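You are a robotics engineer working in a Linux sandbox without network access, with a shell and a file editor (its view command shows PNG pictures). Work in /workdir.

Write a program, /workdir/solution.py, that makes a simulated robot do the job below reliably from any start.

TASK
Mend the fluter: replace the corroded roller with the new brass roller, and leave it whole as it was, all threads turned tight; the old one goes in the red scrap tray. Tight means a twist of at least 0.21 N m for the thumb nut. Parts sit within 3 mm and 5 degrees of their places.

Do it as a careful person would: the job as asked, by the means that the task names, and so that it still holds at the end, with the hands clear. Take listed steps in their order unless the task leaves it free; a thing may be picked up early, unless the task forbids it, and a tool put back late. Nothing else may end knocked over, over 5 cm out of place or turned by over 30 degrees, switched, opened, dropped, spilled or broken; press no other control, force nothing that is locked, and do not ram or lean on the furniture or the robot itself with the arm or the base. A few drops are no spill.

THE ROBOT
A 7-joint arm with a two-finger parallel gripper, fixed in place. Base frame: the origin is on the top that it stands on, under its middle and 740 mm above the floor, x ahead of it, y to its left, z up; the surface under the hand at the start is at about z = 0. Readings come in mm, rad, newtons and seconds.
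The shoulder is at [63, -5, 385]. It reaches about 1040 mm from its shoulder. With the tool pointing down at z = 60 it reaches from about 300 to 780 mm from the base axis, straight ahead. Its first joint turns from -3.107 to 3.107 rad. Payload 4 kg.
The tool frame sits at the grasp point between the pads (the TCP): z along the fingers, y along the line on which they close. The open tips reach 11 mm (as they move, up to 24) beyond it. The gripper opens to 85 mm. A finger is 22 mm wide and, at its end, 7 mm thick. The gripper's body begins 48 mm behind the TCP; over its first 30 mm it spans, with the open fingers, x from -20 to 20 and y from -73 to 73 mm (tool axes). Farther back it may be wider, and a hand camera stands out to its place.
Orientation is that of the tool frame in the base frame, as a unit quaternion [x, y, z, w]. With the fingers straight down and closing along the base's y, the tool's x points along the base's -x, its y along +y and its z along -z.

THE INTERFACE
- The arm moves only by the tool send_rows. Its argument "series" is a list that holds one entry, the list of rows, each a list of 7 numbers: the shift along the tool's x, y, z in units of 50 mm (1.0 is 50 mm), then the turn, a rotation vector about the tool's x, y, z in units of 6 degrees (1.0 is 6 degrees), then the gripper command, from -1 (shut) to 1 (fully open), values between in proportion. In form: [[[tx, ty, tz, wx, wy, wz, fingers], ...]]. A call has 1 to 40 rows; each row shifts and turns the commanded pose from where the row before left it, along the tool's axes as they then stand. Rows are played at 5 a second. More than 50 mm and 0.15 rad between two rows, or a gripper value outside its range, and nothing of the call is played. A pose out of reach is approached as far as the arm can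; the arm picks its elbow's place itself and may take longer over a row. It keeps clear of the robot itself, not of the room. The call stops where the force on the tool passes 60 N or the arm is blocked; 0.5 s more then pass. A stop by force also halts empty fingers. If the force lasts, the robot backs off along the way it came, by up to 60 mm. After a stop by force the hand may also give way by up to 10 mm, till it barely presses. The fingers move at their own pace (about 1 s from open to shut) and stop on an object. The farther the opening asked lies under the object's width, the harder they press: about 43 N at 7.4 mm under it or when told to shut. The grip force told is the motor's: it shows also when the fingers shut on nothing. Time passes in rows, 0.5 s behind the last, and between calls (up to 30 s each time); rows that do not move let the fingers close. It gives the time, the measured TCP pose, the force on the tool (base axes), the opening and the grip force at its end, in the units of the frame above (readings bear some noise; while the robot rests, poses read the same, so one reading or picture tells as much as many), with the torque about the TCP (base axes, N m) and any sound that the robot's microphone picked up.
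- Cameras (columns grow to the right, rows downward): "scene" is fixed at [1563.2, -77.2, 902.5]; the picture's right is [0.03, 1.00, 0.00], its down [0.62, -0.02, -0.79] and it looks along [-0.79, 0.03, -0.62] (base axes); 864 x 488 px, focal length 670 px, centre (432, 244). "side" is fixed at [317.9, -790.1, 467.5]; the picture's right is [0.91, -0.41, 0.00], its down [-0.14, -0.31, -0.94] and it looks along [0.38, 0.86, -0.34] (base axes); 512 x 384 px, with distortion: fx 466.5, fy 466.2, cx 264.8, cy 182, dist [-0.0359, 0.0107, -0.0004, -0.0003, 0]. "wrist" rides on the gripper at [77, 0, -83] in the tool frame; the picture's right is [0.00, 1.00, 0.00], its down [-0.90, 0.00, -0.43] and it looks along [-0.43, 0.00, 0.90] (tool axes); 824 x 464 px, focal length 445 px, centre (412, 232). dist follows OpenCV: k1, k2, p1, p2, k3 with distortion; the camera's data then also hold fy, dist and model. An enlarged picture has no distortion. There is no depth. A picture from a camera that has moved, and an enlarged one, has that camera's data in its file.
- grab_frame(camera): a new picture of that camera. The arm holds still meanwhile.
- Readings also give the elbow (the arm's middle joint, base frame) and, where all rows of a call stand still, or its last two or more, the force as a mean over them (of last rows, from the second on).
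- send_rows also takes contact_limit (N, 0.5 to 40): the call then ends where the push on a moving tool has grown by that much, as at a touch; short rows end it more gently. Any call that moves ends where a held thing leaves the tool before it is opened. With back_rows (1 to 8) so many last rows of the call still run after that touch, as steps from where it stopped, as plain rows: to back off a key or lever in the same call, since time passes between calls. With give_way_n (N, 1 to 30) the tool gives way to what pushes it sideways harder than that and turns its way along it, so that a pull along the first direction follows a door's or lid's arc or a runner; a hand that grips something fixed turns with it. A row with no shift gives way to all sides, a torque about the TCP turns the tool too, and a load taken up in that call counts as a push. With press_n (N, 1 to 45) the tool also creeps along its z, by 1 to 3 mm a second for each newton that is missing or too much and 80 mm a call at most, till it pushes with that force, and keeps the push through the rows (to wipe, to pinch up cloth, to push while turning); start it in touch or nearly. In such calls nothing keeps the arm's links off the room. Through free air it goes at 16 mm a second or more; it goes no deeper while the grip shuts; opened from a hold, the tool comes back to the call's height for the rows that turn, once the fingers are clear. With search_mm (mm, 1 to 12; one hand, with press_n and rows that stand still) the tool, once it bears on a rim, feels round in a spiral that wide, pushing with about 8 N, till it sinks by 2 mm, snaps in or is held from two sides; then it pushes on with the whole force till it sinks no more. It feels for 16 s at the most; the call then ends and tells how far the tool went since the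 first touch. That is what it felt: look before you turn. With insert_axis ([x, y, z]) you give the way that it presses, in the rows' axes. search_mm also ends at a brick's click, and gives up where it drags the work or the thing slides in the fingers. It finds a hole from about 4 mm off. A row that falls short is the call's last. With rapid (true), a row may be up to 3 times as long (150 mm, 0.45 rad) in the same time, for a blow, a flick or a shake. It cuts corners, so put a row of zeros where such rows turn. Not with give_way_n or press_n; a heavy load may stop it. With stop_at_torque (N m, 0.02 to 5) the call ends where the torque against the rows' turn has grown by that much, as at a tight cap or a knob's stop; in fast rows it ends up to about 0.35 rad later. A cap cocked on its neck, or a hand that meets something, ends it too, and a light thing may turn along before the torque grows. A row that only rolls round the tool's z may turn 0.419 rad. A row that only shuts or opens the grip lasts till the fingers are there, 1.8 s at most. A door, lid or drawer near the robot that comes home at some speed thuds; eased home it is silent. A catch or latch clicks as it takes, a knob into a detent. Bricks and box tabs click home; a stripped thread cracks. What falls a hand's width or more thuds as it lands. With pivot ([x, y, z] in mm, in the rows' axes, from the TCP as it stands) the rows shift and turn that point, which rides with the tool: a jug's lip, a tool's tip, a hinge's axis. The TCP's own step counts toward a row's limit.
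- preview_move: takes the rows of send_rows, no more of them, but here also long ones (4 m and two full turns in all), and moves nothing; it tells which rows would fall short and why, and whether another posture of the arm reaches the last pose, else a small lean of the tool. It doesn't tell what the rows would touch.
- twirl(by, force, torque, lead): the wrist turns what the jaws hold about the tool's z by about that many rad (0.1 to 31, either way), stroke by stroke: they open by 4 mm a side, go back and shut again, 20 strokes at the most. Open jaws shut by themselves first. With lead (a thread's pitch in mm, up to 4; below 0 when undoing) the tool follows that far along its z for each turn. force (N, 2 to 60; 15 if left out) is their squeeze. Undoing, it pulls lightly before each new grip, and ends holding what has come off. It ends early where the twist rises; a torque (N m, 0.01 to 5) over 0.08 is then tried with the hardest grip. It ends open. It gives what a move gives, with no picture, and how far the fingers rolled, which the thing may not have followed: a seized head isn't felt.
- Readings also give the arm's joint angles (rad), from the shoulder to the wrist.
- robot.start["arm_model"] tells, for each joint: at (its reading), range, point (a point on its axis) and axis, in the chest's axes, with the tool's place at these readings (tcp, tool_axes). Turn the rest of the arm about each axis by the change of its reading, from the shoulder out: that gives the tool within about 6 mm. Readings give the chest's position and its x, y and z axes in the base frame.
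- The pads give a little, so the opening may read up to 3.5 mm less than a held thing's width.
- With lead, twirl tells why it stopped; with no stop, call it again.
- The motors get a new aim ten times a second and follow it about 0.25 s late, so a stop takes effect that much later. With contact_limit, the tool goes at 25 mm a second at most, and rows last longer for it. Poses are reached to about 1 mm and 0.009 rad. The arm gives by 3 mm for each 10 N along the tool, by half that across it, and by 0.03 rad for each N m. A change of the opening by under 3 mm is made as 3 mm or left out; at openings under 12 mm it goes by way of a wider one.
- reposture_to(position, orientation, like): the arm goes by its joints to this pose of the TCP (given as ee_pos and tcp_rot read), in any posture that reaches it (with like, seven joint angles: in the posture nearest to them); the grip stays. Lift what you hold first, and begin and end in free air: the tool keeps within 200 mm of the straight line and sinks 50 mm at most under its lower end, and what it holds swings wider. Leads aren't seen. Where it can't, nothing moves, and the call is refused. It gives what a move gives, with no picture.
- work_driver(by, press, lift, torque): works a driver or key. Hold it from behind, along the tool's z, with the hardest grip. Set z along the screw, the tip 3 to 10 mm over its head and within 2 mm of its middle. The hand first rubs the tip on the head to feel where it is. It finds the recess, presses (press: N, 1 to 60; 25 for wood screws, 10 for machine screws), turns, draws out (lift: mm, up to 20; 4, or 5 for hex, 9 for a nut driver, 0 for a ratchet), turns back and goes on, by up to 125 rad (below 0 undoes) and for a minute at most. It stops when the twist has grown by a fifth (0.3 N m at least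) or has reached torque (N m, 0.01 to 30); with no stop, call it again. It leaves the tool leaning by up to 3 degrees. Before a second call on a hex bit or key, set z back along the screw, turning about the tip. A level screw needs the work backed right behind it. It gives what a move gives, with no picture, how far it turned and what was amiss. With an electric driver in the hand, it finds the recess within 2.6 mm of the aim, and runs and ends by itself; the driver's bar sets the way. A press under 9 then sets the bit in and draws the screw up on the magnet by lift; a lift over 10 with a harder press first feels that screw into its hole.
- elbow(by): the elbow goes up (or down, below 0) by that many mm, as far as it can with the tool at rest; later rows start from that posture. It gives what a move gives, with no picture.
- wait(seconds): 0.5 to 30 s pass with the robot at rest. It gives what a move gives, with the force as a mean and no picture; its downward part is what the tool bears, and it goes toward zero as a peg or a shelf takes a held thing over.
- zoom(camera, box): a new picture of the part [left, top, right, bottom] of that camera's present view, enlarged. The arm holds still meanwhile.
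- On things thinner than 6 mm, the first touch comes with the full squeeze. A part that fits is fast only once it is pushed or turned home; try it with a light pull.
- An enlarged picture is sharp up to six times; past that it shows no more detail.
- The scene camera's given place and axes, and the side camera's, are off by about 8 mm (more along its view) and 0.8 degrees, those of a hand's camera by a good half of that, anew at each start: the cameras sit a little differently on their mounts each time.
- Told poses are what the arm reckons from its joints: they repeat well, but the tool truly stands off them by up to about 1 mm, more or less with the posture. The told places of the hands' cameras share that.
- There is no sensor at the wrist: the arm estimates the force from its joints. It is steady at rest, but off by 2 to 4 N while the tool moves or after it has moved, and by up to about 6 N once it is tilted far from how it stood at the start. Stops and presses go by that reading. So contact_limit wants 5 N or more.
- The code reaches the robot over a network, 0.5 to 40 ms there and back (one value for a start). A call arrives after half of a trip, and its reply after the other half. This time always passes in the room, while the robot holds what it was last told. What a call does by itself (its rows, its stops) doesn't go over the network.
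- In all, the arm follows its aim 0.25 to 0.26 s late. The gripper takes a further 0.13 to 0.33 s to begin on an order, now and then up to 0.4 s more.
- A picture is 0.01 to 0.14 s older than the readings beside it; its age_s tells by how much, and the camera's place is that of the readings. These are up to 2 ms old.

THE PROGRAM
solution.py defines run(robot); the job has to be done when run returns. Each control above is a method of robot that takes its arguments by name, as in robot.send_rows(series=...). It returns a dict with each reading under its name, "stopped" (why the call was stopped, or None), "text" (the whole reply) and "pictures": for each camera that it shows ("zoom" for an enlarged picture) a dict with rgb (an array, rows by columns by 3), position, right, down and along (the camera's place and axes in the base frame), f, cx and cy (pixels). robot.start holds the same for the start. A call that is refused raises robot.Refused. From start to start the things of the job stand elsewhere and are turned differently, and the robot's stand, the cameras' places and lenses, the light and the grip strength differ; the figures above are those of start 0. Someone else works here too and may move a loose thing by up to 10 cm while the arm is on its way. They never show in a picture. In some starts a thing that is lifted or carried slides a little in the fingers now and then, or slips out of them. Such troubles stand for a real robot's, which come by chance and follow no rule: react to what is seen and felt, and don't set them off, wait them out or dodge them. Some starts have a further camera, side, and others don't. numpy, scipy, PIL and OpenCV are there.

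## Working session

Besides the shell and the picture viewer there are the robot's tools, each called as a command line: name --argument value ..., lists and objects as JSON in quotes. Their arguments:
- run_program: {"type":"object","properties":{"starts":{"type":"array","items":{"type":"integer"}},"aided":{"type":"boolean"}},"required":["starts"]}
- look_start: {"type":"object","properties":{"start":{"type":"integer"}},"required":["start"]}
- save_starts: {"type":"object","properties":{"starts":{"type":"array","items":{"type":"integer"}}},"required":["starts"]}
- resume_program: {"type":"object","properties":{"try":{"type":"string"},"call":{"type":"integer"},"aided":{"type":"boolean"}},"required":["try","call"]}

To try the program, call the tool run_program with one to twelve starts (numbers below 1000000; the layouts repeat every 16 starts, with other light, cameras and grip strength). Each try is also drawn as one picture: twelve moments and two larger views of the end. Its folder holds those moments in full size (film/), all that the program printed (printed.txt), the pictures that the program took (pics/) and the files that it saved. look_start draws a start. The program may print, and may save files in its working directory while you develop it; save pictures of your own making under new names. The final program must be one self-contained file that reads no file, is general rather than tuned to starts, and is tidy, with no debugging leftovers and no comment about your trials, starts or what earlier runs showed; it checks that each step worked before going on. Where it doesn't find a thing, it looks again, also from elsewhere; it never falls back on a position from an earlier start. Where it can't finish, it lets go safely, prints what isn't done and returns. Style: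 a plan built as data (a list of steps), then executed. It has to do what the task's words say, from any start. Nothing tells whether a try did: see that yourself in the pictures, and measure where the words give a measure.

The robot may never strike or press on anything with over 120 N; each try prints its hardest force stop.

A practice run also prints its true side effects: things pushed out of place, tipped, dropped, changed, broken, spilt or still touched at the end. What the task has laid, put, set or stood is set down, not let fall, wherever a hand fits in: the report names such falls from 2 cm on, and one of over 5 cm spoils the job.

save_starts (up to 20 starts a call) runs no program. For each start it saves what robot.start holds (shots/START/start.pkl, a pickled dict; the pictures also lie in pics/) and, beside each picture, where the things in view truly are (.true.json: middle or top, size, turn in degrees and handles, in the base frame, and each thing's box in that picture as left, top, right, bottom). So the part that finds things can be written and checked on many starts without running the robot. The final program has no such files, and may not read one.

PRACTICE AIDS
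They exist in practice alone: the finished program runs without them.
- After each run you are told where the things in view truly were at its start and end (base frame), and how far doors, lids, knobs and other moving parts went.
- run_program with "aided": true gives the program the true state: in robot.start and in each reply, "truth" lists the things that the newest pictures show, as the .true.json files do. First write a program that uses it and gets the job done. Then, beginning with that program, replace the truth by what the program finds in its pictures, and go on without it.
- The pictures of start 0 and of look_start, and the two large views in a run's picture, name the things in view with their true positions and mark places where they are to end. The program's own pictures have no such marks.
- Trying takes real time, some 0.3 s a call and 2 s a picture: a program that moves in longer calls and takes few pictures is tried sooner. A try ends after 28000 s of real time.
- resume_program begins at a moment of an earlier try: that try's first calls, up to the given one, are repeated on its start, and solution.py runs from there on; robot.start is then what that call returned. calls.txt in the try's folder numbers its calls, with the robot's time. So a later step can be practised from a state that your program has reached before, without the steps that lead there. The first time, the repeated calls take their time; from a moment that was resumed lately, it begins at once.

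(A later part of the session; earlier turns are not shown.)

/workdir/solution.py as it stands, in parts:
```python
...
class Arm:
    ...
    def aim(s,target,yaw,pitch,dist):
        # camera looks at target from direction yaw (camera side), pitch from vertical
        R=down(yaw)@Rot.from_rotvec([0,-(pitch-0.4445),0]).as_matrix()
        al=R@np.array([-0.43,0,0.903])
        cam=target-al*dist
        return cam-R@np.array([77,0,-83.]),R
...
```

View /tmp/m.png

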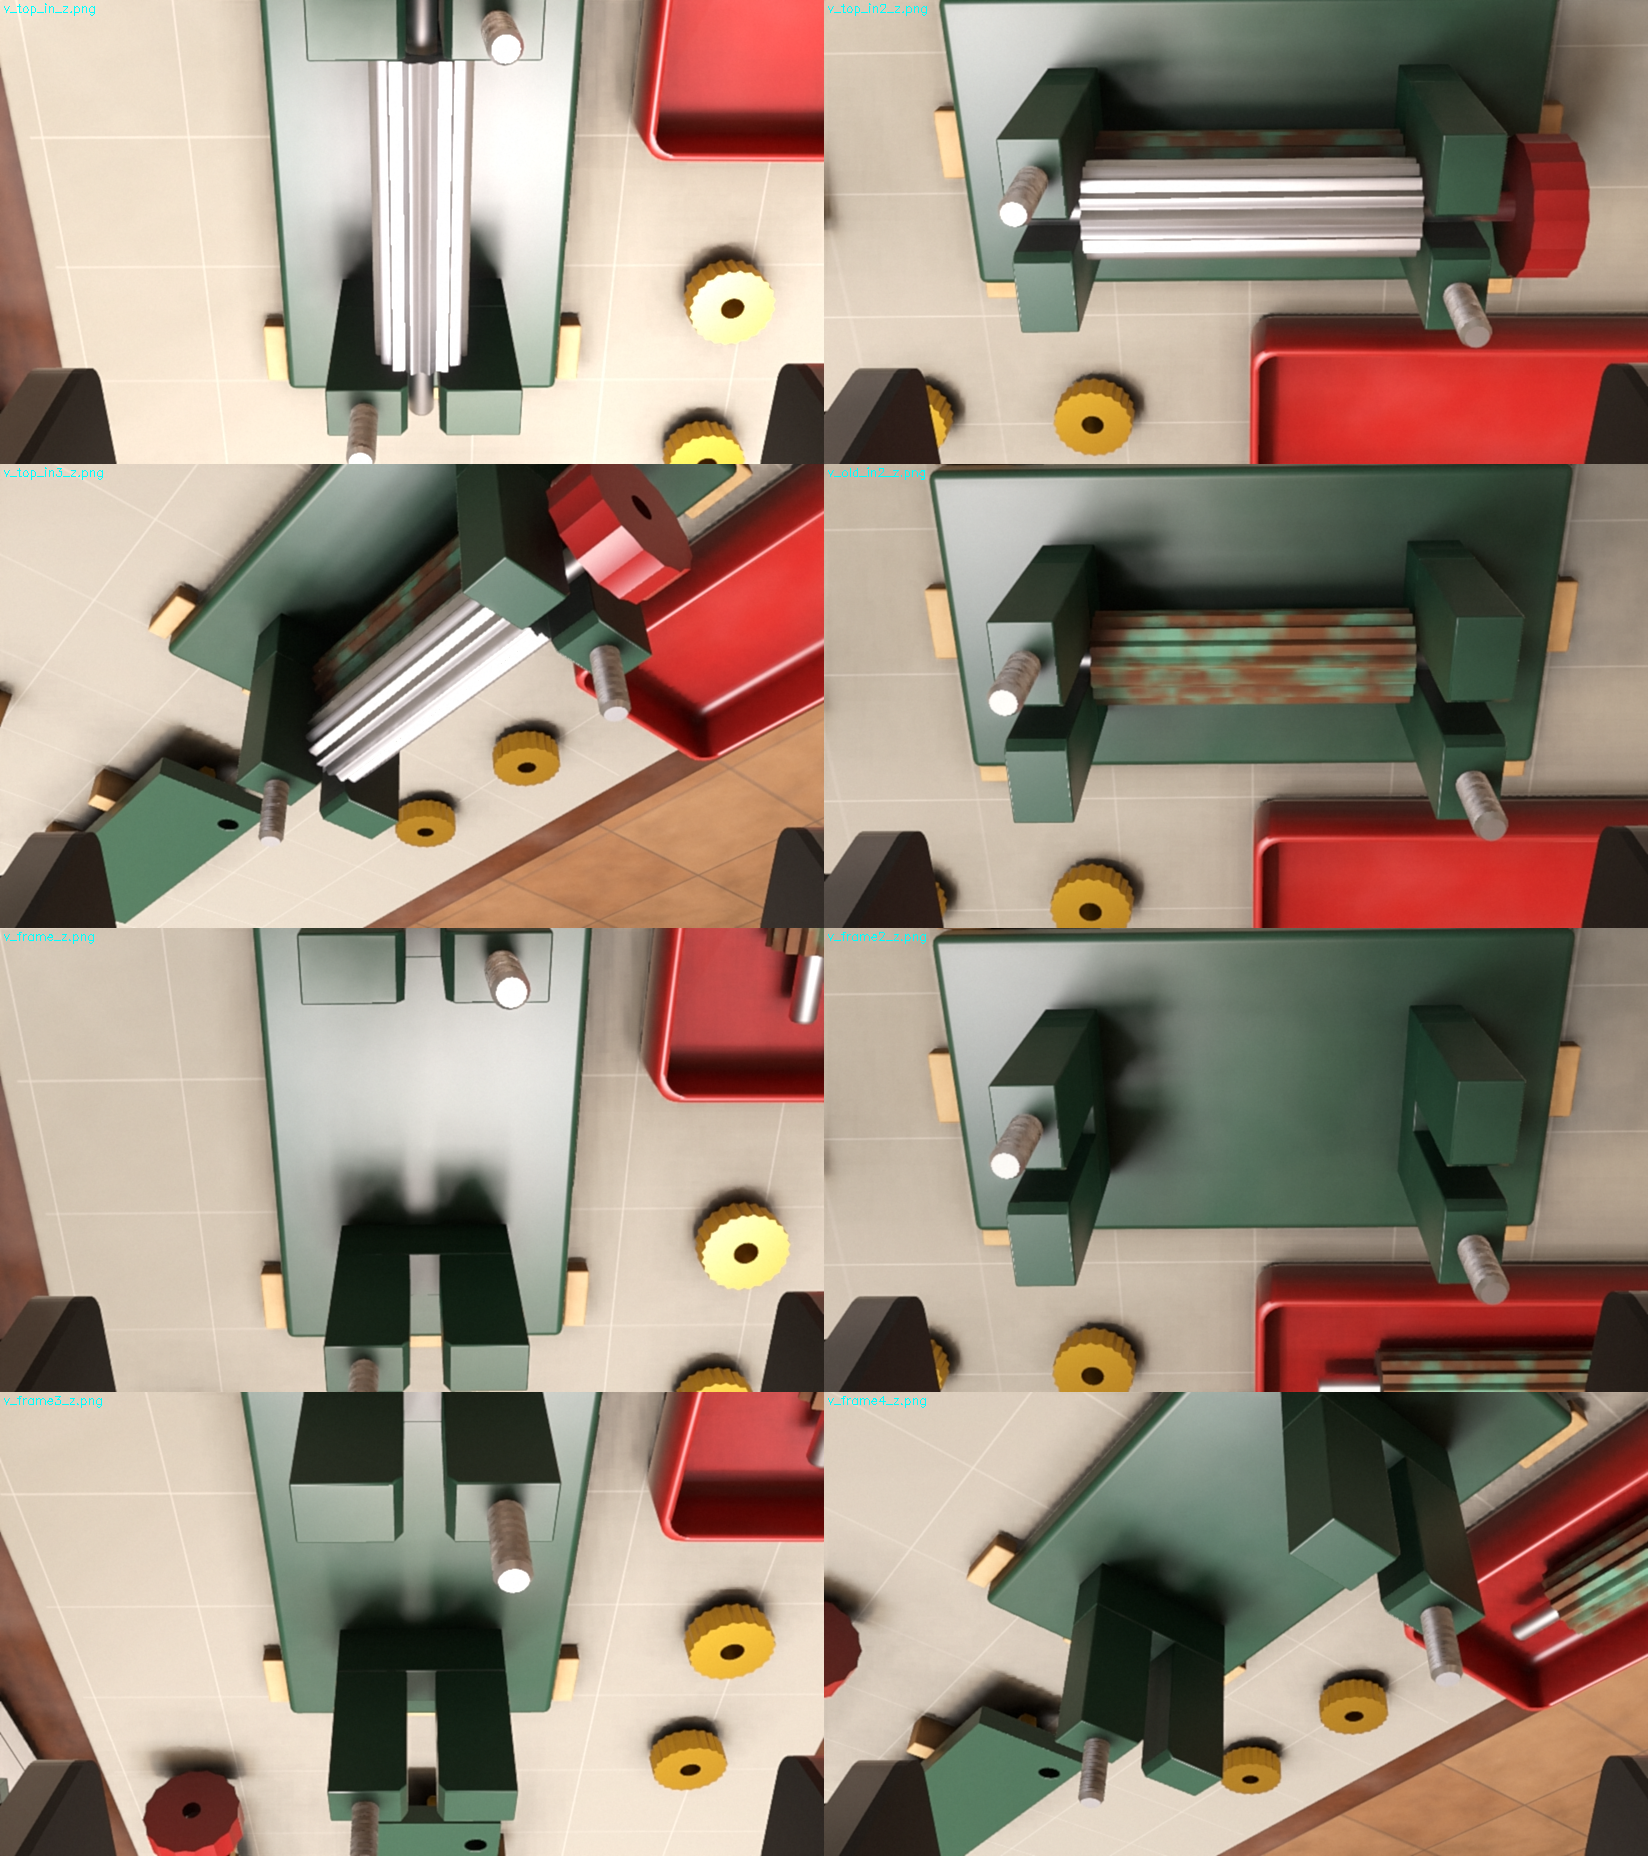

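View /tmp/m2.png

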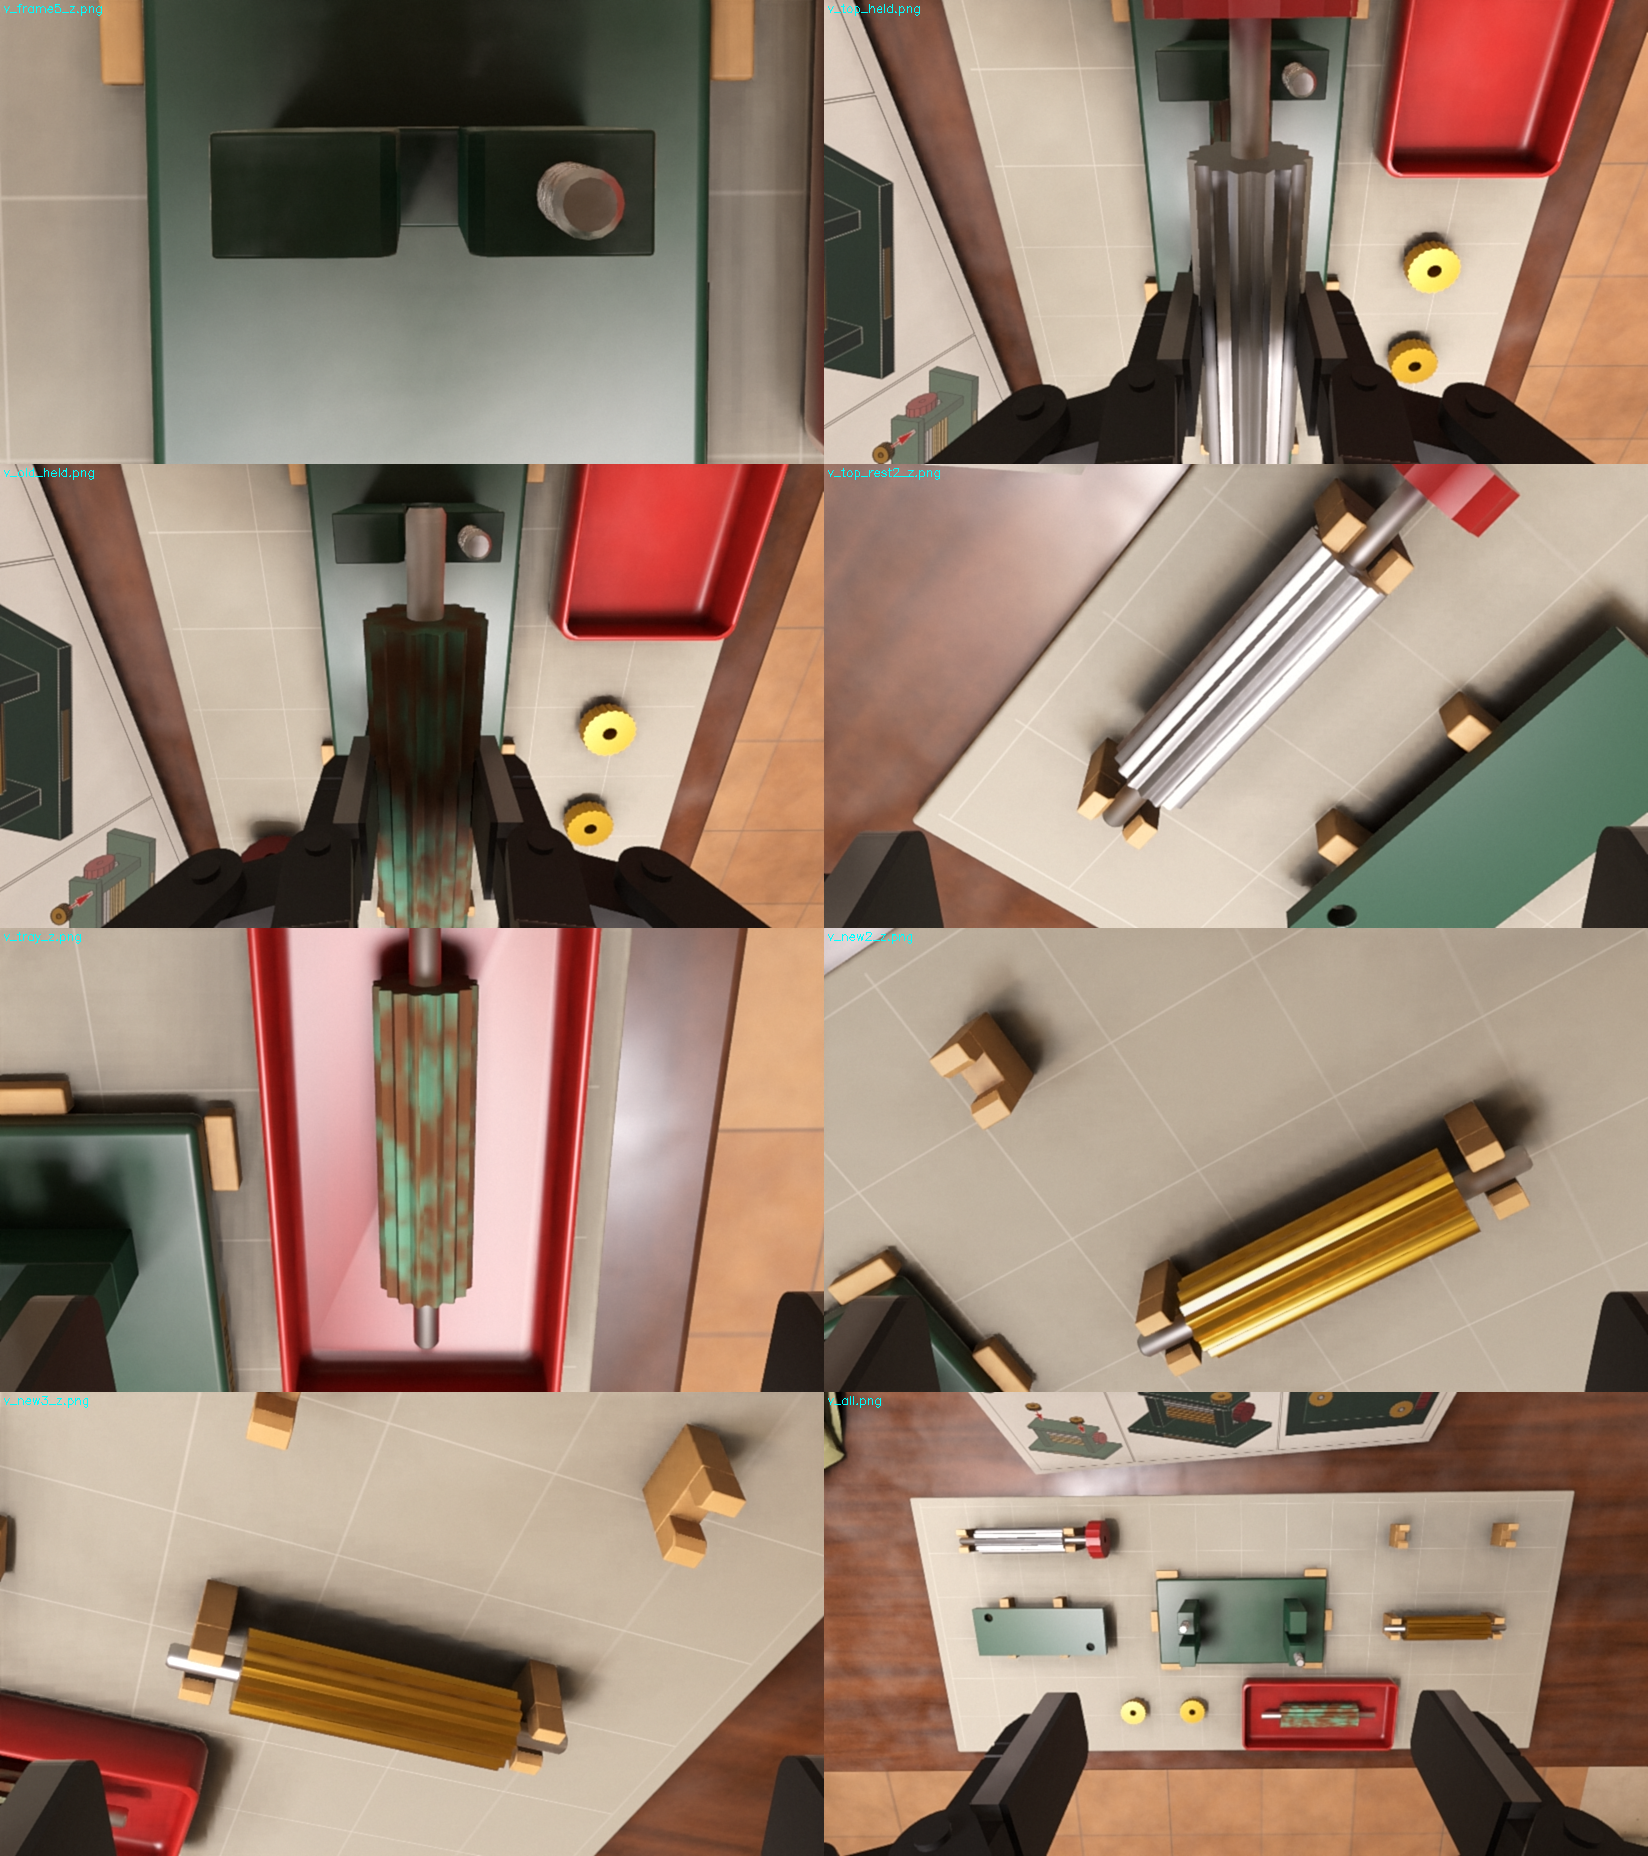

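```bash
cd /workdir; cat > dev/p0_head.py <<'E'
"""Mend the fluter: swap its corroded roller for the new brass one and put it together again."""

import cv2
import numpy as np
from scipy.spatial.transform import Rotation

# ----------------------------------------------------------------------------------------------
# Poses (4 x 4 matrices, mm and rad)
# ----------------------------------------------------------------------------------------------


def pose(x=0.0, y=0.0, z=0.0, turn=(0.0, 0.0, 0.0)):
    matrix = np.eye(4)
    matrix[:3, :3] = Rotation.from_rotvec(turn).as_matrix()
    matrix[:3, 3] = x, y, z
    return matrix


def flat(x, y, z, yaw=0.0):
    return pose(x, y, z, (0.0, 0.0, yaw))


def inverse(matrix):
    return np.linalg.inv(matrix)


def carry(matrix, points):
    return np.asarray(points, float) @ matrix[:3, :3].T + matrix[:3, 3]


def turn_of(matrix):
    return Rotation.from_matrix(matrix[:3, :3]).as_rotvec()


def yaw_of(matrix):
    return np.arctan2(matrix[1, 0], matrix[0, 0])


def raised(matrix, by):
    return pose(z=by) @ matrix


def wrap(angle):
    return (angle + np.pi) % (2 * np.pi) - np.pi


def length(vectors):
    return np.linalg.norm(vectors, axis=-1)


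FINGERS_DOWN = pose(turn=(np.pi, 0.0, 0.0))


def hand_at(x, y, z, yaw):
    """The tool pointing down, with its camera standing out in the direction yaw."""
    return flat(x, y, z, yaw) @ FINGERS_DOWN


class Trouble(Exception):
    """A step did not have the effect that it should have had."""

E
cat > dev/p1_arm.py <<'E'

# ----------------------------------------------------------------------------------------------
# The arm
# ----------------------------------------------------------------------------------------------

FULL_OPENING = 85.0
ROWS_PER_CALL = 40


def tip_reach(opening):
    """How far the finger tips stand beyond the TCP."""
    return np.interp(opening, [0, 26, 30, 44, 54, 70, 85], [23.8, 23.6, 23.3, 21.6, 19.8, 15.8, 10.6])


class Arm:
    """Moves the tool to absolute poses. Rows are relative, so the commanded pose is tracked here."""

    def __init__(self, robot):
        self.robot = robot
        self.reading = robot.start
        self.opening = min(self.width, FULL_OPENING)
        self.aim = self.pose
        self.doubt = 0.3

    @property
    def pose(self):
        matrix = np.eye(4)
        matrix[:3, :3] = Rotation.from_quat(self.reading["tcp_rot"]).as_matrix()
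        matrix[:3, 3] = self.reading["ee_pos"]
        return matrix

    @property
    def width(self):
        return self.reading["width"]

    @property
    def force(self):
        return np.array(self.reading.get("mean force") or self.reading["ft_force"], float)

    def adopt(self, reading):
        """Takes over a reading after which the commanded pose is not known."""
        self.reading = reading
        self.aim = self.pose
        self.doubt = 1.0

    def wrist_turn(self, matrix=None):
        """The tool's yaw from the arm's own plane, which is about the angle of the last joint."""
        if matrix is not None:
            return wrap(yaw_of(matrix) - np.arctan2(matrix[1, 3], matrix[0, 3] - 60.0))
        joint = self.reading["joint angles"][6]
        return joint + wrap(self.wrist_turn(self.aim) - joint)

    def row(self, start, end):
        step = inverse(start) @ end
        fingers = np.clip(2 * self.opening / FULL_OPENING - 1, -1, 1)
        return [float(v) for v in (*step[:3, 3] / 50, *np.degrees(turn_of(step)) / 6, fingers)]

    def play(self, poses, free=True, **options):
        """Goes through the poses. Returns whether it got to the last one without being stopped."""
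        for first in range(0, len(poses), ROWS_PER_CALL):
            path = [self.aim] + poses[first:first + ROWS_PER_CALL]
            rows = [self.row(a, b) for a, b in zip(path, path[1:])]
            self.reading = self.robot.send_rows(series=[rows], **options)
            got = self.pose
            miss = got[:3, 3] - path[-1][:3, 3]
            twist = turn_of(got @ inverse(path[-1]))
            if self.reading["stopped"] or "out of reach" in self.reading["text"] \
                    or length(miss) > 6 or length(twist) > 0.05:
                self.stopped_on(path)
                return False
            self.aim = path[-1].copy()
            if free:
                gain = self.doubt / (self.doubt + (0.15 if "contact_limit" in options else 0.6))
                self.aim[:3, 3] += gain * miss
                self.aim[:3, :3] = Rotation.from_rotvec(0.7 * gain * twist).as_matrix() @ self.aim[:3, :3]
                self.doubt = (1 - gain) * self.doubt + 0.01
        return True

    def stopped_on(self, path):
        """After a touch the commanded pose lies on the rows' line; after other stops it is unknown."""
        got = self.pose
        way = path[-1][:3, 3] - path[0][:3, 3]
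        straight = length(way) > 0.5 and length(turn_of(inverse(path[0]) @ path[-1])) < 0.02
        if straight and "on the row's line" in (self.reading["stopped"] or ""):
            way /= length(way)
            self.aim = path[0].copy()
            self.aim[:3, 3] += way * (way @ (got[:3, 3] - path[0][:3, 3]))
        else:
            self.adopt(self.reading)

    def line(self, goal, step=45.0, turn_step=0.14, yaw_by=None):
        """Poses along the straight line to the goal; the wrist turns the way that its joint allows."""
        start = self.aim
        if yaw_by is None:
            bearing = [np.arctan2(m[1, 3], m[0, 3] - 60.0) for m in (start, goal)]
            yaw_by = self.wrist_turn(goal) - self.wrist_turn() + wrap(bearing[1] - bearing[0])
            if abs(wrap(yaw_by)) < 0.3:
                yaw_by = wrap(yaw_by)
        lean = turn_of(inverse(flat(0, 0, 0, yaw_by) @ start) @ goal)
        way = goal[:3, 3] - start[:3, 3]
        count = int(max(1, np.ceil(length(way) / step), np.ceil((abs(yaw_by) + length(lean)) / turn_step)))
        poses = []
        for share in np.arange(1, count + 1) / count:
            between = flat(0, 0, 0, share * yaw_by) @ start @ pose(turn=share * lean)
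            between[:3, 3] = start[:3, 3] + share * way
            poses.append(between)
        return poses

    def move(self, goal, step=45.0, free=True):
        if not self.play(self.line(goal, step), free):
            raise Trouble("the arm did not get where it was sent (%s)" % (self.reading["stopped"] or "out of reach"))

    def feel(self, goal, step=1.5, limit=7.0, free=False):
        """Goes slowly to the goal. Returns whether it touched something on the way."""
        return not self.play(self.line(goal, step), free, contact_limit=limit)

    def travel(self, goal, height):
        """Up to the height, across, and down to the goal."""
        height = max(height, goal[2, 3])
        if self.aim[2, 3] < height - 1:
            self.move(raised(self.aim, height - self.aim[2, 3]), 25.0)
        self.move(raised(goal, height - goal[2, 3]))
        if goal[2, 3] < height - 1:
            self.move(goal, 25.0)

    def grip(self, opening):
        self.opening = opening
        self.play([self.aim] * 2, free=False)

    def rest(self):
        self.play([self.aim] * 3, free=False)

    def roll(self, by, sink=0.0, pace=0.4, **options):
        """Turns the tool about its own axis, clockwise seen from above."""
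        count = int(np.ceil(abs(by) / pace))
        start = self.aim
        return self.play([start @ pose(z=sink * k / count, turn=(0, 0, by * k / count))
                          for k in range(1, count + 1)], free=False, **options)

E
cat > dev/aided_job.py <<'E'
import pickle
def short(r): return ' | '.join(l for l in r['text'].split('\n') if not l.startswith(('chest','elbow','truth','joints allow')))
def run(robot):
    a=Arm(robot); known={}; N=[0]
    def note(r):
        nuts=[]
        for t in r['truth']:
            if 'centre' in t:
                if t['name']=='thumb nut': nuts.append(t)
                else: known[t['name']]=t
            elif 'top' in t: known['tray']=dict(centre=t['top'],yaw=t['yaw'])
        if nuts: known['nuts']=nuts
    def log(*x): print(round(a.reading['clock'],1),*x,flush=True)
    def snap(name):
        r=robot.grab_frame(camera='wrist'); note(r); pic=r['pictures']['wrist']; N[0]+=1
        pic=dict(pic); pic['rgb']=cv2.imencode('.png',pic['rgb'])[1]
        pickle.dump(dict(pic=pic,tool=a.pose,width=a.width,truth=r['truth']),open(f'v_{N[0]:02d}_{name}.pkl','wb'))
    def st(tag): log(tag,np.round(inverse(B)@a.pose[:,3],1)[:3],'aim',np.round(inverse(B)@a.aim[:,3],1)[:3],a.reading['ft_force'],a.reading['ft_torque'],a.width,a.reading['gripper_force'],'j7',a.reading['joint angles'][6],(a.reading['stopped'] or '')[:110])
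    def loc(t): return np.round(carry(inverse(B),t['centre']),1).tolist(),t['yaw'],t.get('tilt')
    note(robot.start)
    y=known['green yoke']; B=flat(y['centre'][0],y['centre'][1],0,np.radians(y['yaw']))
    side=0 if abs(a.wrist_turn(B))<np.pi/2 else np.pi
    H=lambda u,v,z,yaw=0:B@hand_at(u,v,z,side+yaw)
    a.move(raised(a.aim,max(340-a.aim[2,3],1)))
    a.travel(H(0,0,340),340); snap('survey')
    a.move(B@hand_at(0,0,340,-np.pi/2)); snap('survey')
    a.move(B@hand_at(0,0,220,-np.pi/2)); snap('survey')
    a.move(H(0,0,200)); snap('survey')
    a.grip(44); snap('survey')
    def wind(target):
        a.roll(a.wrist_turn()-target)
    studs=[(55,-17),(-55,17)]; parks=[(45,108),(-45,108)]
    for (u,v),(pu,pv) in zip(studs,parks):
        a.travel(H(u,v,165),165); snap('nut_on')
        a.feel(H(u,v,123.5),step=4,free=True); st('at nut')
        total=0
        while total<60:
            wind(-2.5)
            a.grip(0); st('grip')
            ok=a.roll(-5.0,-5*1.25/6.283); total+=5; st(f'turned {total} {ok}')
            if total>36:
                z0=a.pose[2,3]; a.play(a.line(raised(a.aim,3),1),False); st('pull')
                if a.pose[2,3]-z0>2: break
                a.play(a.line(raised(a.aim,-3),1),False)
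            a.grip(40)
        a.move(raised(a.aim,35),8); a.move(H(u,v,170)); snap('nut_held'); log([loc(t) for t in known['nuts']])
        a.travel(H(pu,pv,50),165); snap('nut_park')
        a.feel(H(pu,pv,25),step=1); st('parked'); a.grip(44)
        a.move(H(pu,pv,90),15); snap('nut_parked'); log([loc(t) for t in known['nuts']])
    def pick(name,dz,op,off=0,clear=165):
        t=known[name]; p=carry(inverse(B),t['centre'])
        a.opening=op; a.travel(H(p[0]+off,p[1],p[2]+dz+65),165); snap('pre_'+name.split()[0])
        t=known[name]; p=carry(inverse(B),t['centre']); yw=wrap(2*(np.radians(t['yaw'])-yaw_of(B)))/2
        if name=='top roller' and p[0]>-100: p[:2]=9.5,0
        a.move(H(p[0]+off,p[1],p[2]+dz+25,yw),20)
        a.feel(H(p[0]+off,p[1],p[2]+dz,yw),step=3,free=True); a.grip(0); st('gripped '+name); snap('grip_'+name.split()[0])
        a.move(raised(a.aim,20),3,False); a.move(raised(a.aim,max(1,clear-a.aim[2,3])),10); st('lifted'); snap('held_'+name.split()[0]); log(loc(known[name]))
    def place(name,u,v,z,hover,op,yw=0):
        a.travel(H(u,v,hover,yw),165); snap('over_'+name.split()[0]); st('hover'); log(loc(known[name]))
        a.feel(H(u,v,z-6,yw),step=1.5); st('placed '+name); a.grip(op)
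        a.move(raised(a.aim,65),12); snap('after_'+name.split()[0]); log(loc(known[name]))
    pick('green yoke',19,70); place('green yoke',-225,-5,42,60,70)
    pick('top roller',13,44,-9.5); place('top roller',-225,95,46,72,44)
    pick('corroded roller',13,44)
    t=known['tray']; p=carry(inverse(B),t['centre']); a.travel(H(p[0],p[1],165),165); snap('tray')
    t=known['tray']; p=carry(inverse(B),t['centre']); yw=wrap(2*(np.radians(t['yaw'])-yaw_of(B)))/2
    place('corroded roller',p[0],p[1],39,70,34,yw)
    pick('new brass roller',13,44); place('new brass roller',0,0,59,124,44)
    pick('top roller',13,44,-9.5); place('top roller',0,0,85,130,44)
    pick('green yoke',19,70); place('green yoke',0,0,107,135,70)
    for (u,v),(pu,pv) in zip(studs,parks):
        a.opening=44; a.travel(H(pu,pv,90),165); snap('pre_nut')
        p=min((carry(inverse(B),t['centre']) for t in known['nuts']),key=lambda p:np.hypot(p[0]-pu,p[1]-pv))
        a.move(H(p[0],p[1],55),20); a.feel(H(p[0],p[1],34),step=3,free=True); a.grip(0); st('gripped nut')
        a.travel(H(u,v,165),165); snap('over_nut'); log([loc(t) for t in known['nuts']])
        wind(2.5)
        a.feel(flat(*H(u,v,140)[:3,3],yaw_of(a.aim))@FINGERS_DOWN,step=2,free=True); st('above')
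        a.feel(raised(a.aim,-16),step=1); st('on stud')
        a.play(a.line(raised(a.aim,-1.0),1),False); st('pressed')
        total=0
        while total<34:
            ok=a.roll(5.0,5*1.25/6.283,stop_at_torque=0.25); total+=5; st(f'turned {total} {ok}')
            a.grip(40); wind(2.5)
            if total in (5,10,35): snap('screwing'); log([loc(t) for t in known['nuts']])
            if total<34: a.grip(26)
        for k in range(3):
            r=robot.twirl(by=15,force=15,lead=1.25,torque=0.32); log(short(r)); a.adopt(r)
            if r['stopped']: break
        a.opening=44
        a.move(raised(a.aim,45),10); a.move(H(u,v,170)); snap('nut_done'); log([loc(t) for t in known['nuts']])
    a.move(H(0,0,250)); snap('end')
E
cat dev/p0_head.py dev/p1_arm.py dev/aided_job.py > solution.py
```

```text
(no output)
```

run_program --starts '[0,10,11]' --aided true

```text
start 0: the program ran to its end; ended at 747 s after 309 calls; force stops 0; side effects: none; picture: runs/009_start0/film.png
truly, at the start (base frame, mm): new brass roller middle [722.0, 49.0, 33.0], turned 45.0 degrees; top roller middle [565.0, -99.0, 72.0], turned 45.0 degrees; green yoke middle [559.0, -106.0, 88.0], turned 45.0 degrees; thumb nut middle [508.0, -133.0, 106.0], turned 45.0 degrees; thumb nut middle [610.0, -79.0, 106.0], turned 45.0 degrees; corroded roller middle [558.0, -106.0, 46.0], turned 45.0 degrees; red scrap tray top [792.0, -21.0, 13.0], turned 45.0 degrees; fluter leaflet middle [353.0, 88.0, 133.0], turned 40.0 degrees
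truly, at the end (base frame, mm): new brass roller middle [559.0, -106.0, 46.0], turned 45.0 degrees; top roller middle [567.0, -99.0, 72.0], turned 45.0 degrees; green yoke middle [560.0, -107.0, 88.0], turned 45.0 degrees; thumb nut middle [429.0, -149.0, 16.0], turned 85.0 degrees; thumb nut middle [610.0, -79.0, 106.0], turned 171.0 degrees; corroded roller middle [793.0, -22.0, 26.0], turned 45.0 degrees; red scrap tray top [792.0, -21.0, 13.0], turned 45.0 degrees; fluter frame middle [559.0, -106.0, 60.0], turned 45.0 degrees; fluter work board middle [570.0, -117.0, 20.0], turned 45.0 degrees; fluter leaflet middle [353.0, 88.0, 133.0], turned 40.0 degrees; red scrap tray middle [792.0, -21.0, 22.0], turned 45.0 degrees
0.293 
533.4 [([-122.3, 61.5, 16.0], 85.0, 0), ([55.2, -17.0, 106.0], 171.0, 0)]
538.2 above [-54.7  17.5 140.2] aim [-54.9  17.2 140.1] [1.4, -0.2, 1.3] [0.09, 0.21, -0.04] 0.0 34.7 j7 1.585 
541.0 on stud [-54.8  17.2 134.6] aim [-54.9  17.2 134.6] [1.0, 0.0, 0.6] [0.01, 0.24, -0.02] 0.0 34.1 j7 1.58 stopped in row 11: the force on the tool changed by as much as was asked; the commanded pose now lies on the r
541.7 pressed [-54.9  17.1 134.5] aim [-54.9  17.2 133.6] [0.5, -0.2, 2.6] [0.01, 0.24, -0.03] 0.0 32.9 j7 1.58 
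545.9 turned 5 True [-55.4  16.7 134.6] aim [-54.9  17.2 132.6] [-1.4, -0.1, 5.0] [0.15, 0.28, -0.05] 0.0 34.4 j7 -1.717 
552.3 [([-122.3, 61.5, 16.0], 85.0, 0), ([55.2, -17.0, 106.0], 171.0, 0)]
558.8 turned 10 True [-55.   17.1 130.8] aim [-54.9  17.2 131.6] [1.0, -0.6, 0.1] [0.1, 0.11, -0.06] 25.9 0.0 j7 -1.67 
564.7 [([-122.3, 61.5, 16.0], 85.0, 0), ([55.2, -17.0, 106.0], 171.0, 0)]
570.4 turned 15 True [-54.9  16.6 129.5] aim [-54.9  17.2 130.6] [1.3, 0.4, 0.2] [0.0, 0.1, -0.08] 25.9 0.1 j7 -1.677 
582.4 turned 20 True [-54.8  16.9 128.3] aim [-54.9  17.2 129.6] [1.6, 0.1, 0.4] [0.05, 0.19, -0.11] 25.9 0.0 j7 -1.672 
595.1 turned 25 True [-55.1  16.8 127.2] aim [-54.9  17.2 128.6] [1.5, -0.5, 0.3] [0.07, 0.23, -0.21] 25.9 0.1 j7 -1.698 
606.7 turned 30 True [-54.8  17.2 125.8] aim [-54.9  17.2 127.6] [0.9, -0.9, 0.7] [0.12, 0.09, -0.01] 25.9 0.1 j7 -1.681 
617.7 turned 35 False [-54.7  18.1 124.6] aim [-54.7  18.1 124.6] [0.8, -0.1, -0.1] [0.09, 0.11, 0.0] 25.9 0.1 j7 0.344 stopped in row 6: the torque grew by the amount asked; the commanded pose is now the measured one
621.0 [([-122.3, 61.5, 16.0], 85.0, 0), ([55.2, -17.0, 106.0], 171.0, 0)]
621.0 clock: 688.1 | ee_pos: [507.7, -132.7, 125.7] | tcp_rot: [0.994, -0.108, -0.001, -0.005] | ft_force: [0.9, 0.5, 0.0] | mean force: [0.95, 0.49, -0.03] | ft_torque: [-0.03, 0.18, -0.23] | width: 13.9 | gripper_force: 0.1 | joint angles: [-0.351, 0.756, -0.084, 1.775, 0.084, 0.618, 0.007] | fingers rolled: 14.992 | strokes: 6
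688.1 clock: 740.9 | ee_pos: [508.1, -133.1, 125.8] | tcp_rot: [0.795, -0.607, -0.004, -0.004] | ft_force: [1.4, -0.7, 0.0] | mean force: [1.43, -0.79, -0.03] | ft_torque: [0.1, 0.3, -0.07] | width: 13.9 | gripper_force: 0.1 | joint angles: [-0.126, 0.761, 0.264, 1.782, -0.323, 0.648, -0.723] | fingers rolled: 6.807 | strokes: 6 | stopped: it turns too hard, or the strokes slip, at about 0.23 N m
746.1 [([-122.3, 61.5, 16.0], 85.0, 0), ([55.2, -17.0, 106.0], 171.0, 0)]

start 10: the program crashed; ended at 380 s after 203 calls; force stops 0; side effects: none; picture: runs/009_start10/film.png
truly, at the start (base frame, mm): new brass roller middle [446.0, 156.0, 33.0], turned 135.0 degrees; top roller middle [594.0, -1.0, 72.0], turned 135.0 degrees; green yoke middle [601.0, -7.0, 88.0], turned 135.0 degrees; thumb nut middle [628.0, -58.0, 106.0], turned 135.0 degrees; thumb nut middle [574.0, 44.0, 106.0], turned 135.0 degrees; corroded roller middle [601.0, -7.0, 46.0], turned 135.0 degrees; red scrap tray top [522.0, 210.0, 13.0], turned 121.0 degrees; fluter leaflet middle [479.0, -261.0, 133.0], turned 137.0 degrees; fluter frame middle [601.0, -7.0, 60.0], turned 135.0 degrees; fluter work board middle [612.0, 4.0, 20.0], turned 135.0 degrees; red scrap tray middle [522.0, 210.0, 22.0], turned 121.0 degrees
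truly, at the end (base frame, mm): new brass roller middle [602.0, -7.0, 46.0], turned 135.0 degrees; top roller middle [594.0, 1.0, 72.0], turned 135.0 degrees; green yoke middle [765.0, -163.0, 23.0], turned 135.0 degrees; thumb nut middle [557.0, -115.0, 16.0], turned 82.0 degrees; thumb nut middle [493.0, -52.0, 16.0], turned 69.0 degrees; corroded roller middle [523.0, 209.0, 26.0], turned 121.0 degrees; red scrap tray top [522.0, 209.0, 13.0], turned 121.0 degrees; fluter frame middle [601.0, -7.0, 60.0], turned 135.0 degrees; fluter work board middle [612.0, 4.0, 20.0], turned 135.0 degrees; fluter leaflet middle [479.0, -261.0, 133.0], turned 137.0 degrees; green shorts middle [813.0, -562.0, 29.0], its own corners (two of the hem, then the upper outer ends) [[853.0, -535.0, 1.0], [771.0, -460.0, 1.0], [675.0, -528.0, 5.0], [756.0, -643.0, 3.0]], the middle of its top edge [739.0, -523.0, 1.0], 19% lying open; cone stand base middle [674.0, -276.0, -330.0], turned 135.0 degrees; felt pad middle [656.0, -89.0, -342.0], turned 135.0 degrees; cone stand work board middle [692.0, -259.0, -340.0], turned 135.0 degrees; blue thread cone middle [585.0, -18.0, -298.0], turned 135.0 degrees; red scrap tray middle [522.0, 209.0, 22.0], turned 121.0 degrees
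11)
322.8 gripped new brass roller [225.5  -5.4  45.7] aim [224.9  -5.8  45.9] [-2.8, -1.3, 1.1] [0.11, -0.04, 0.11] 25.2 32.5 j7 -1.578 
327.3 lifted [224.6  -6.3 165.8] aim [224.9  -5.9 165.1] [-0.5, 1.1, -5.0] [-0.25, 0.0, -0.23] 25.2 32.9 j7 -1.487 
327.3 ([224.2, -6.4, 153.0], 135.0, 12)
329.9 hover [ 2.000e-01 -1.000e-01  1.236e+02] aim [  0.  -0. 124.] [1.2, 0.4, -2.3] [-0.09, 0.28, -0.01] 25.2 32.7 j7 -1.054 
329.9 ([0.0, 0.0, 111.0], 135.0, 12)
340.3 placed new brass roller [-0.4  0.4 59.1] aim [ 0.  -0.  59.1] [1.1, 0.5, -2.0] [-0.22, 0.13, -0.11] 25.2 33.3 j7 -1.068 stopped in row 7: the force on the tool changed by as much as was asked; the commanded pose now lies on the ro
343.6 ([-0.7, -0.7, 46.0], 135.0, 13)
352.3 gripped top roller [-226.8   94.6   58.5] aim [-226.7   94.    58.7] [0.5, -1.9, 0.4] [-0.12, 0.13, 0.11] 25.6 33.5 j7 -0.585 
356.5 lifted [-226.6   93.9  165.3] aim [-226.7   94.   165. ] [0.7, -1.1, -4.3] [0.05, 0.03, -0.12] 25.6 32.3 j7 -0.565 
356.5 ([-217.1, 94.0, 152.0], 135.0, 14)
359.2 hover [  0.4  -0.3 130.5] aim [  0.   -0.  130.1] [0.3, -2.1, -2.8] [0.2, -0.14, -0.15] 25.6 32.4 j7 -1.033 
359.2 ([9.9, 0.0, 117.0], 135.0, 14)
365.0 placed top roller [ 0.   0.1 94.1] aim [ 0.  -0.  94.1] [0.4, 0.2, -1.9] [-0.22, 0.07, -0.08] 25.6 32.8 j7 -1.04 stopped in row 26: the force on the tool changed by as much as was asked; the commanded pose now lies on the r
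368.2 ([10.6, -0.7, 72.0], 135.0, 13)
378.0 gripped green yoke [-225.7   -5.7   41.6] aim [-226.    -5.7   41.7] [1.1, 0.7, 0.2] [-0.12, 0.17, -0.02] 54.0 32.5 j7 -0.611 
Traceback (most recent call last):
  File "solution.py", line 270, in run
    pick('green yoke',19,70); place('green yoke',0,0,107,135,70)
    ~~~~^^^^^^^^^^^^^^^^^^^^
  File "solution.py", line 257, in pick
    a.move(raised(a.aim,20),3,False); a.move(raised(a.aim,max(1,clear-a.aim[2,3])),10); st('lifted'); snap('held_'+name.split()[0]); log(loc(known[name]))
    ~~~~~~^^^^^^^^^^^^^^^^^^^^^^^^^^
  File "solution.py", line 172, in move
    raise Trouble("the arm did not get where it was sent (%s)" % (self.reading["stopped"] or "out of reach"))
<run_path>.Trouble: the arm did not get where it was sent (stopped in row 7: the held thing left the tool; the commanded pose is now the measured one)

start 11: the program crashed; ended at 299 s after 149 calls; force stops 0; side effects: fl worn is still touched; picture: runs/009_start11/film.png
truly, at the start (base frame, mm): new brass roller middle [476.0, 545.0, 33.0], turned 90.0 degrees; top roller middle [469.0, 329.0, 72.0], turned 90.0 degrees; green yoke middle [470.0, 320.0, 88.0], turned 90.0 degrees; thumb nut middle [453.0, 265.0, 106.0], turned 90.0 degrees; thumb nut middle [487.0, 375.0, 106.0], turned 90.0 degrees; corroded roller middle [470.0, 320.0, 46.0], turned 90.0 degrees; red scrap tray top [575.0, 545.0, 13.0], turned 90.0 degrees; fluter leaflet middle [173.0, 337.0, 133.0], turned 102.0 degrees
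truly, at the end (base frame, mm): new brass roller middle [476.0, 545.0, 33.0], turned 90.0 degrees; top roller middle [375.0, 104.0, 46.0], turned 90.0 degrees; green yoke middle [476.0, 94.0, 23.0], turned 90.0 degrees; thumb nut middle [362.0, 274.0, 16.0], turned 132.0 degrees; thumb nut middle [362.0, 365.0, 16.0], turned 126.0 degrees; corroded roller middle [567.0, 527.0, 153.0], turned 90.0 degrees; red scrap tray top [575.0, 545.0, 13.0], turned 90.0 degrees; red scrap tray middle [575.0, 545.0, 22.0], turned 90.0 degrees; fluter frame middle [470.0, 320.0, 60.0], turned 90.0 degrees; fluter work board middle [485.0, 320.0, 20.0], turned 90.0 degrees; fluter leaflet middle [173.0, 337.0, 133.0], turned 102.0 degrees
06] 54.0 35.4 j7 0.438 
249.8 lifted [-1.000e-01 -2.000e-01  1.654e+02] aim [ 1.00e-01 -0.00e+00  1.65e+02] [0.0, -0.3, -5.4] [-0.06, 0.05, -0.22] 54.0 35.6 j7 0.471 
249.8 ([-1.0, 0.0, 147.0], 90.0, 0)
253.2 hover [-224.4   -5.2   59.9] aim [-224.9   -5.    60. ] [0.3, -0.9, -1.8] [0.0, 0.08, 0.03] 54.0 35.2 j7 0.642 
253.2 ([-225.0, -5.0, 42.0], 90.0, 0)
256.9 placed green yoke [-225.1   -5.4   41.9] aim [-225.    -5.    41.9] [0.4, -0.1, -1.8] [-0.01, 0.11, 0.05] 54.0 35.2 j7 0.623 stopped in row 16: the force on the tool changed by as much as was asked; the commanded pose now lies on the r
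259.9 ([-226.0, -6.0, 23.0], 90.0, 0)
269.7 gripped top roller [ 0.2 -0.3 85. ] aim [ 0.1 -0.1 85. ] [1.1, 0.1, 0.9] [-0.27, 0.21, 0.09] 25.2 35.8 j7 0.415 
273.4 lifted [ 3.000e-01 -1.000e-01  1.652e+02] aim [ 1.00e-01 -1.00e-01  1.65e+02] [-0.4, 0.2, -3.9] [-0.12, 0.01, -0.2] 25.2 35.9 j7 0.476 
273.4 ([10.0, 0.0, 152.0], 90.0, 12)
277.3 hover [-223.9   95.    72. ] aim [-224.9   95.    72. ] [0.4, -0.7, -2.8] [-0.06, 0.1, 0.1] 25.2 35.6 j7 0.394 
277.3 ([-214.0, 95.0, 59.0], 90.0, 12)
279.2 placed top roller [-223.8   95.    64.2] aim [-224.9   95.    64.2] [1.1, -1.0, -2.5] [-0.13, 0.21, 0.04] 25.2 35.2 j7 0.38 stopped in row 7: the force on the tool changed by as much as was asked; the commanded pose now lies on the ro
283.1 ([-216.0, 95.0, 46.0], 90.0, 15)
291.6 gripped corroded roller [ 0.1  0.7 58.7] aim [ 0.   0.2 58.9] [0.4, -0.2, 2.1] [-0.25, 0.21, 0.23] 25.2 35.9 j7 0.394 
295.9 lifted [  0.3  -0.3 165.7] aim [1.000e-01 2.000e-01 1.651e+02] [1.0, 0.6, -4.2] [-0.29, 0.33, -0.31] 25.2 35.7 j7 0.478 
295.9 ([0.0, 0.0, 153.0], 90.0, 13)
Traceback (most recent call last):
  File "solution.py", line 265, in run
    t=known['tray']; p=carry(inverse(B),t['centre']); a.travel(H(p[0],p[1],165),165); snap('tray')
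                                                      ~~~~~~~~^^^^^^^^^^^^^^^^^^^^^^
  File "solution.py", line 183, in travel
    self.move(raised(goal, height - goal[2, 3]))
    ~~~~~~~~~^^^^^^^^^^^^^^^^^^^^^^^^^^^^^^^^^^^
  File "solution.py", line 172, in move
    raise Trouble("the arm did not get where it was sent (%s)" % (self.reading["stopped"] or "out of reach"))
<run_path>.Trouble: the arm did not get where it was sent (out of reach)
```

```bash
ls /workdir/runs
```

```text
002_start4
003_start4
004_start4
005_start4
006_start4
007_start4
008_start4
009_start0
009_start10
009_start11
```

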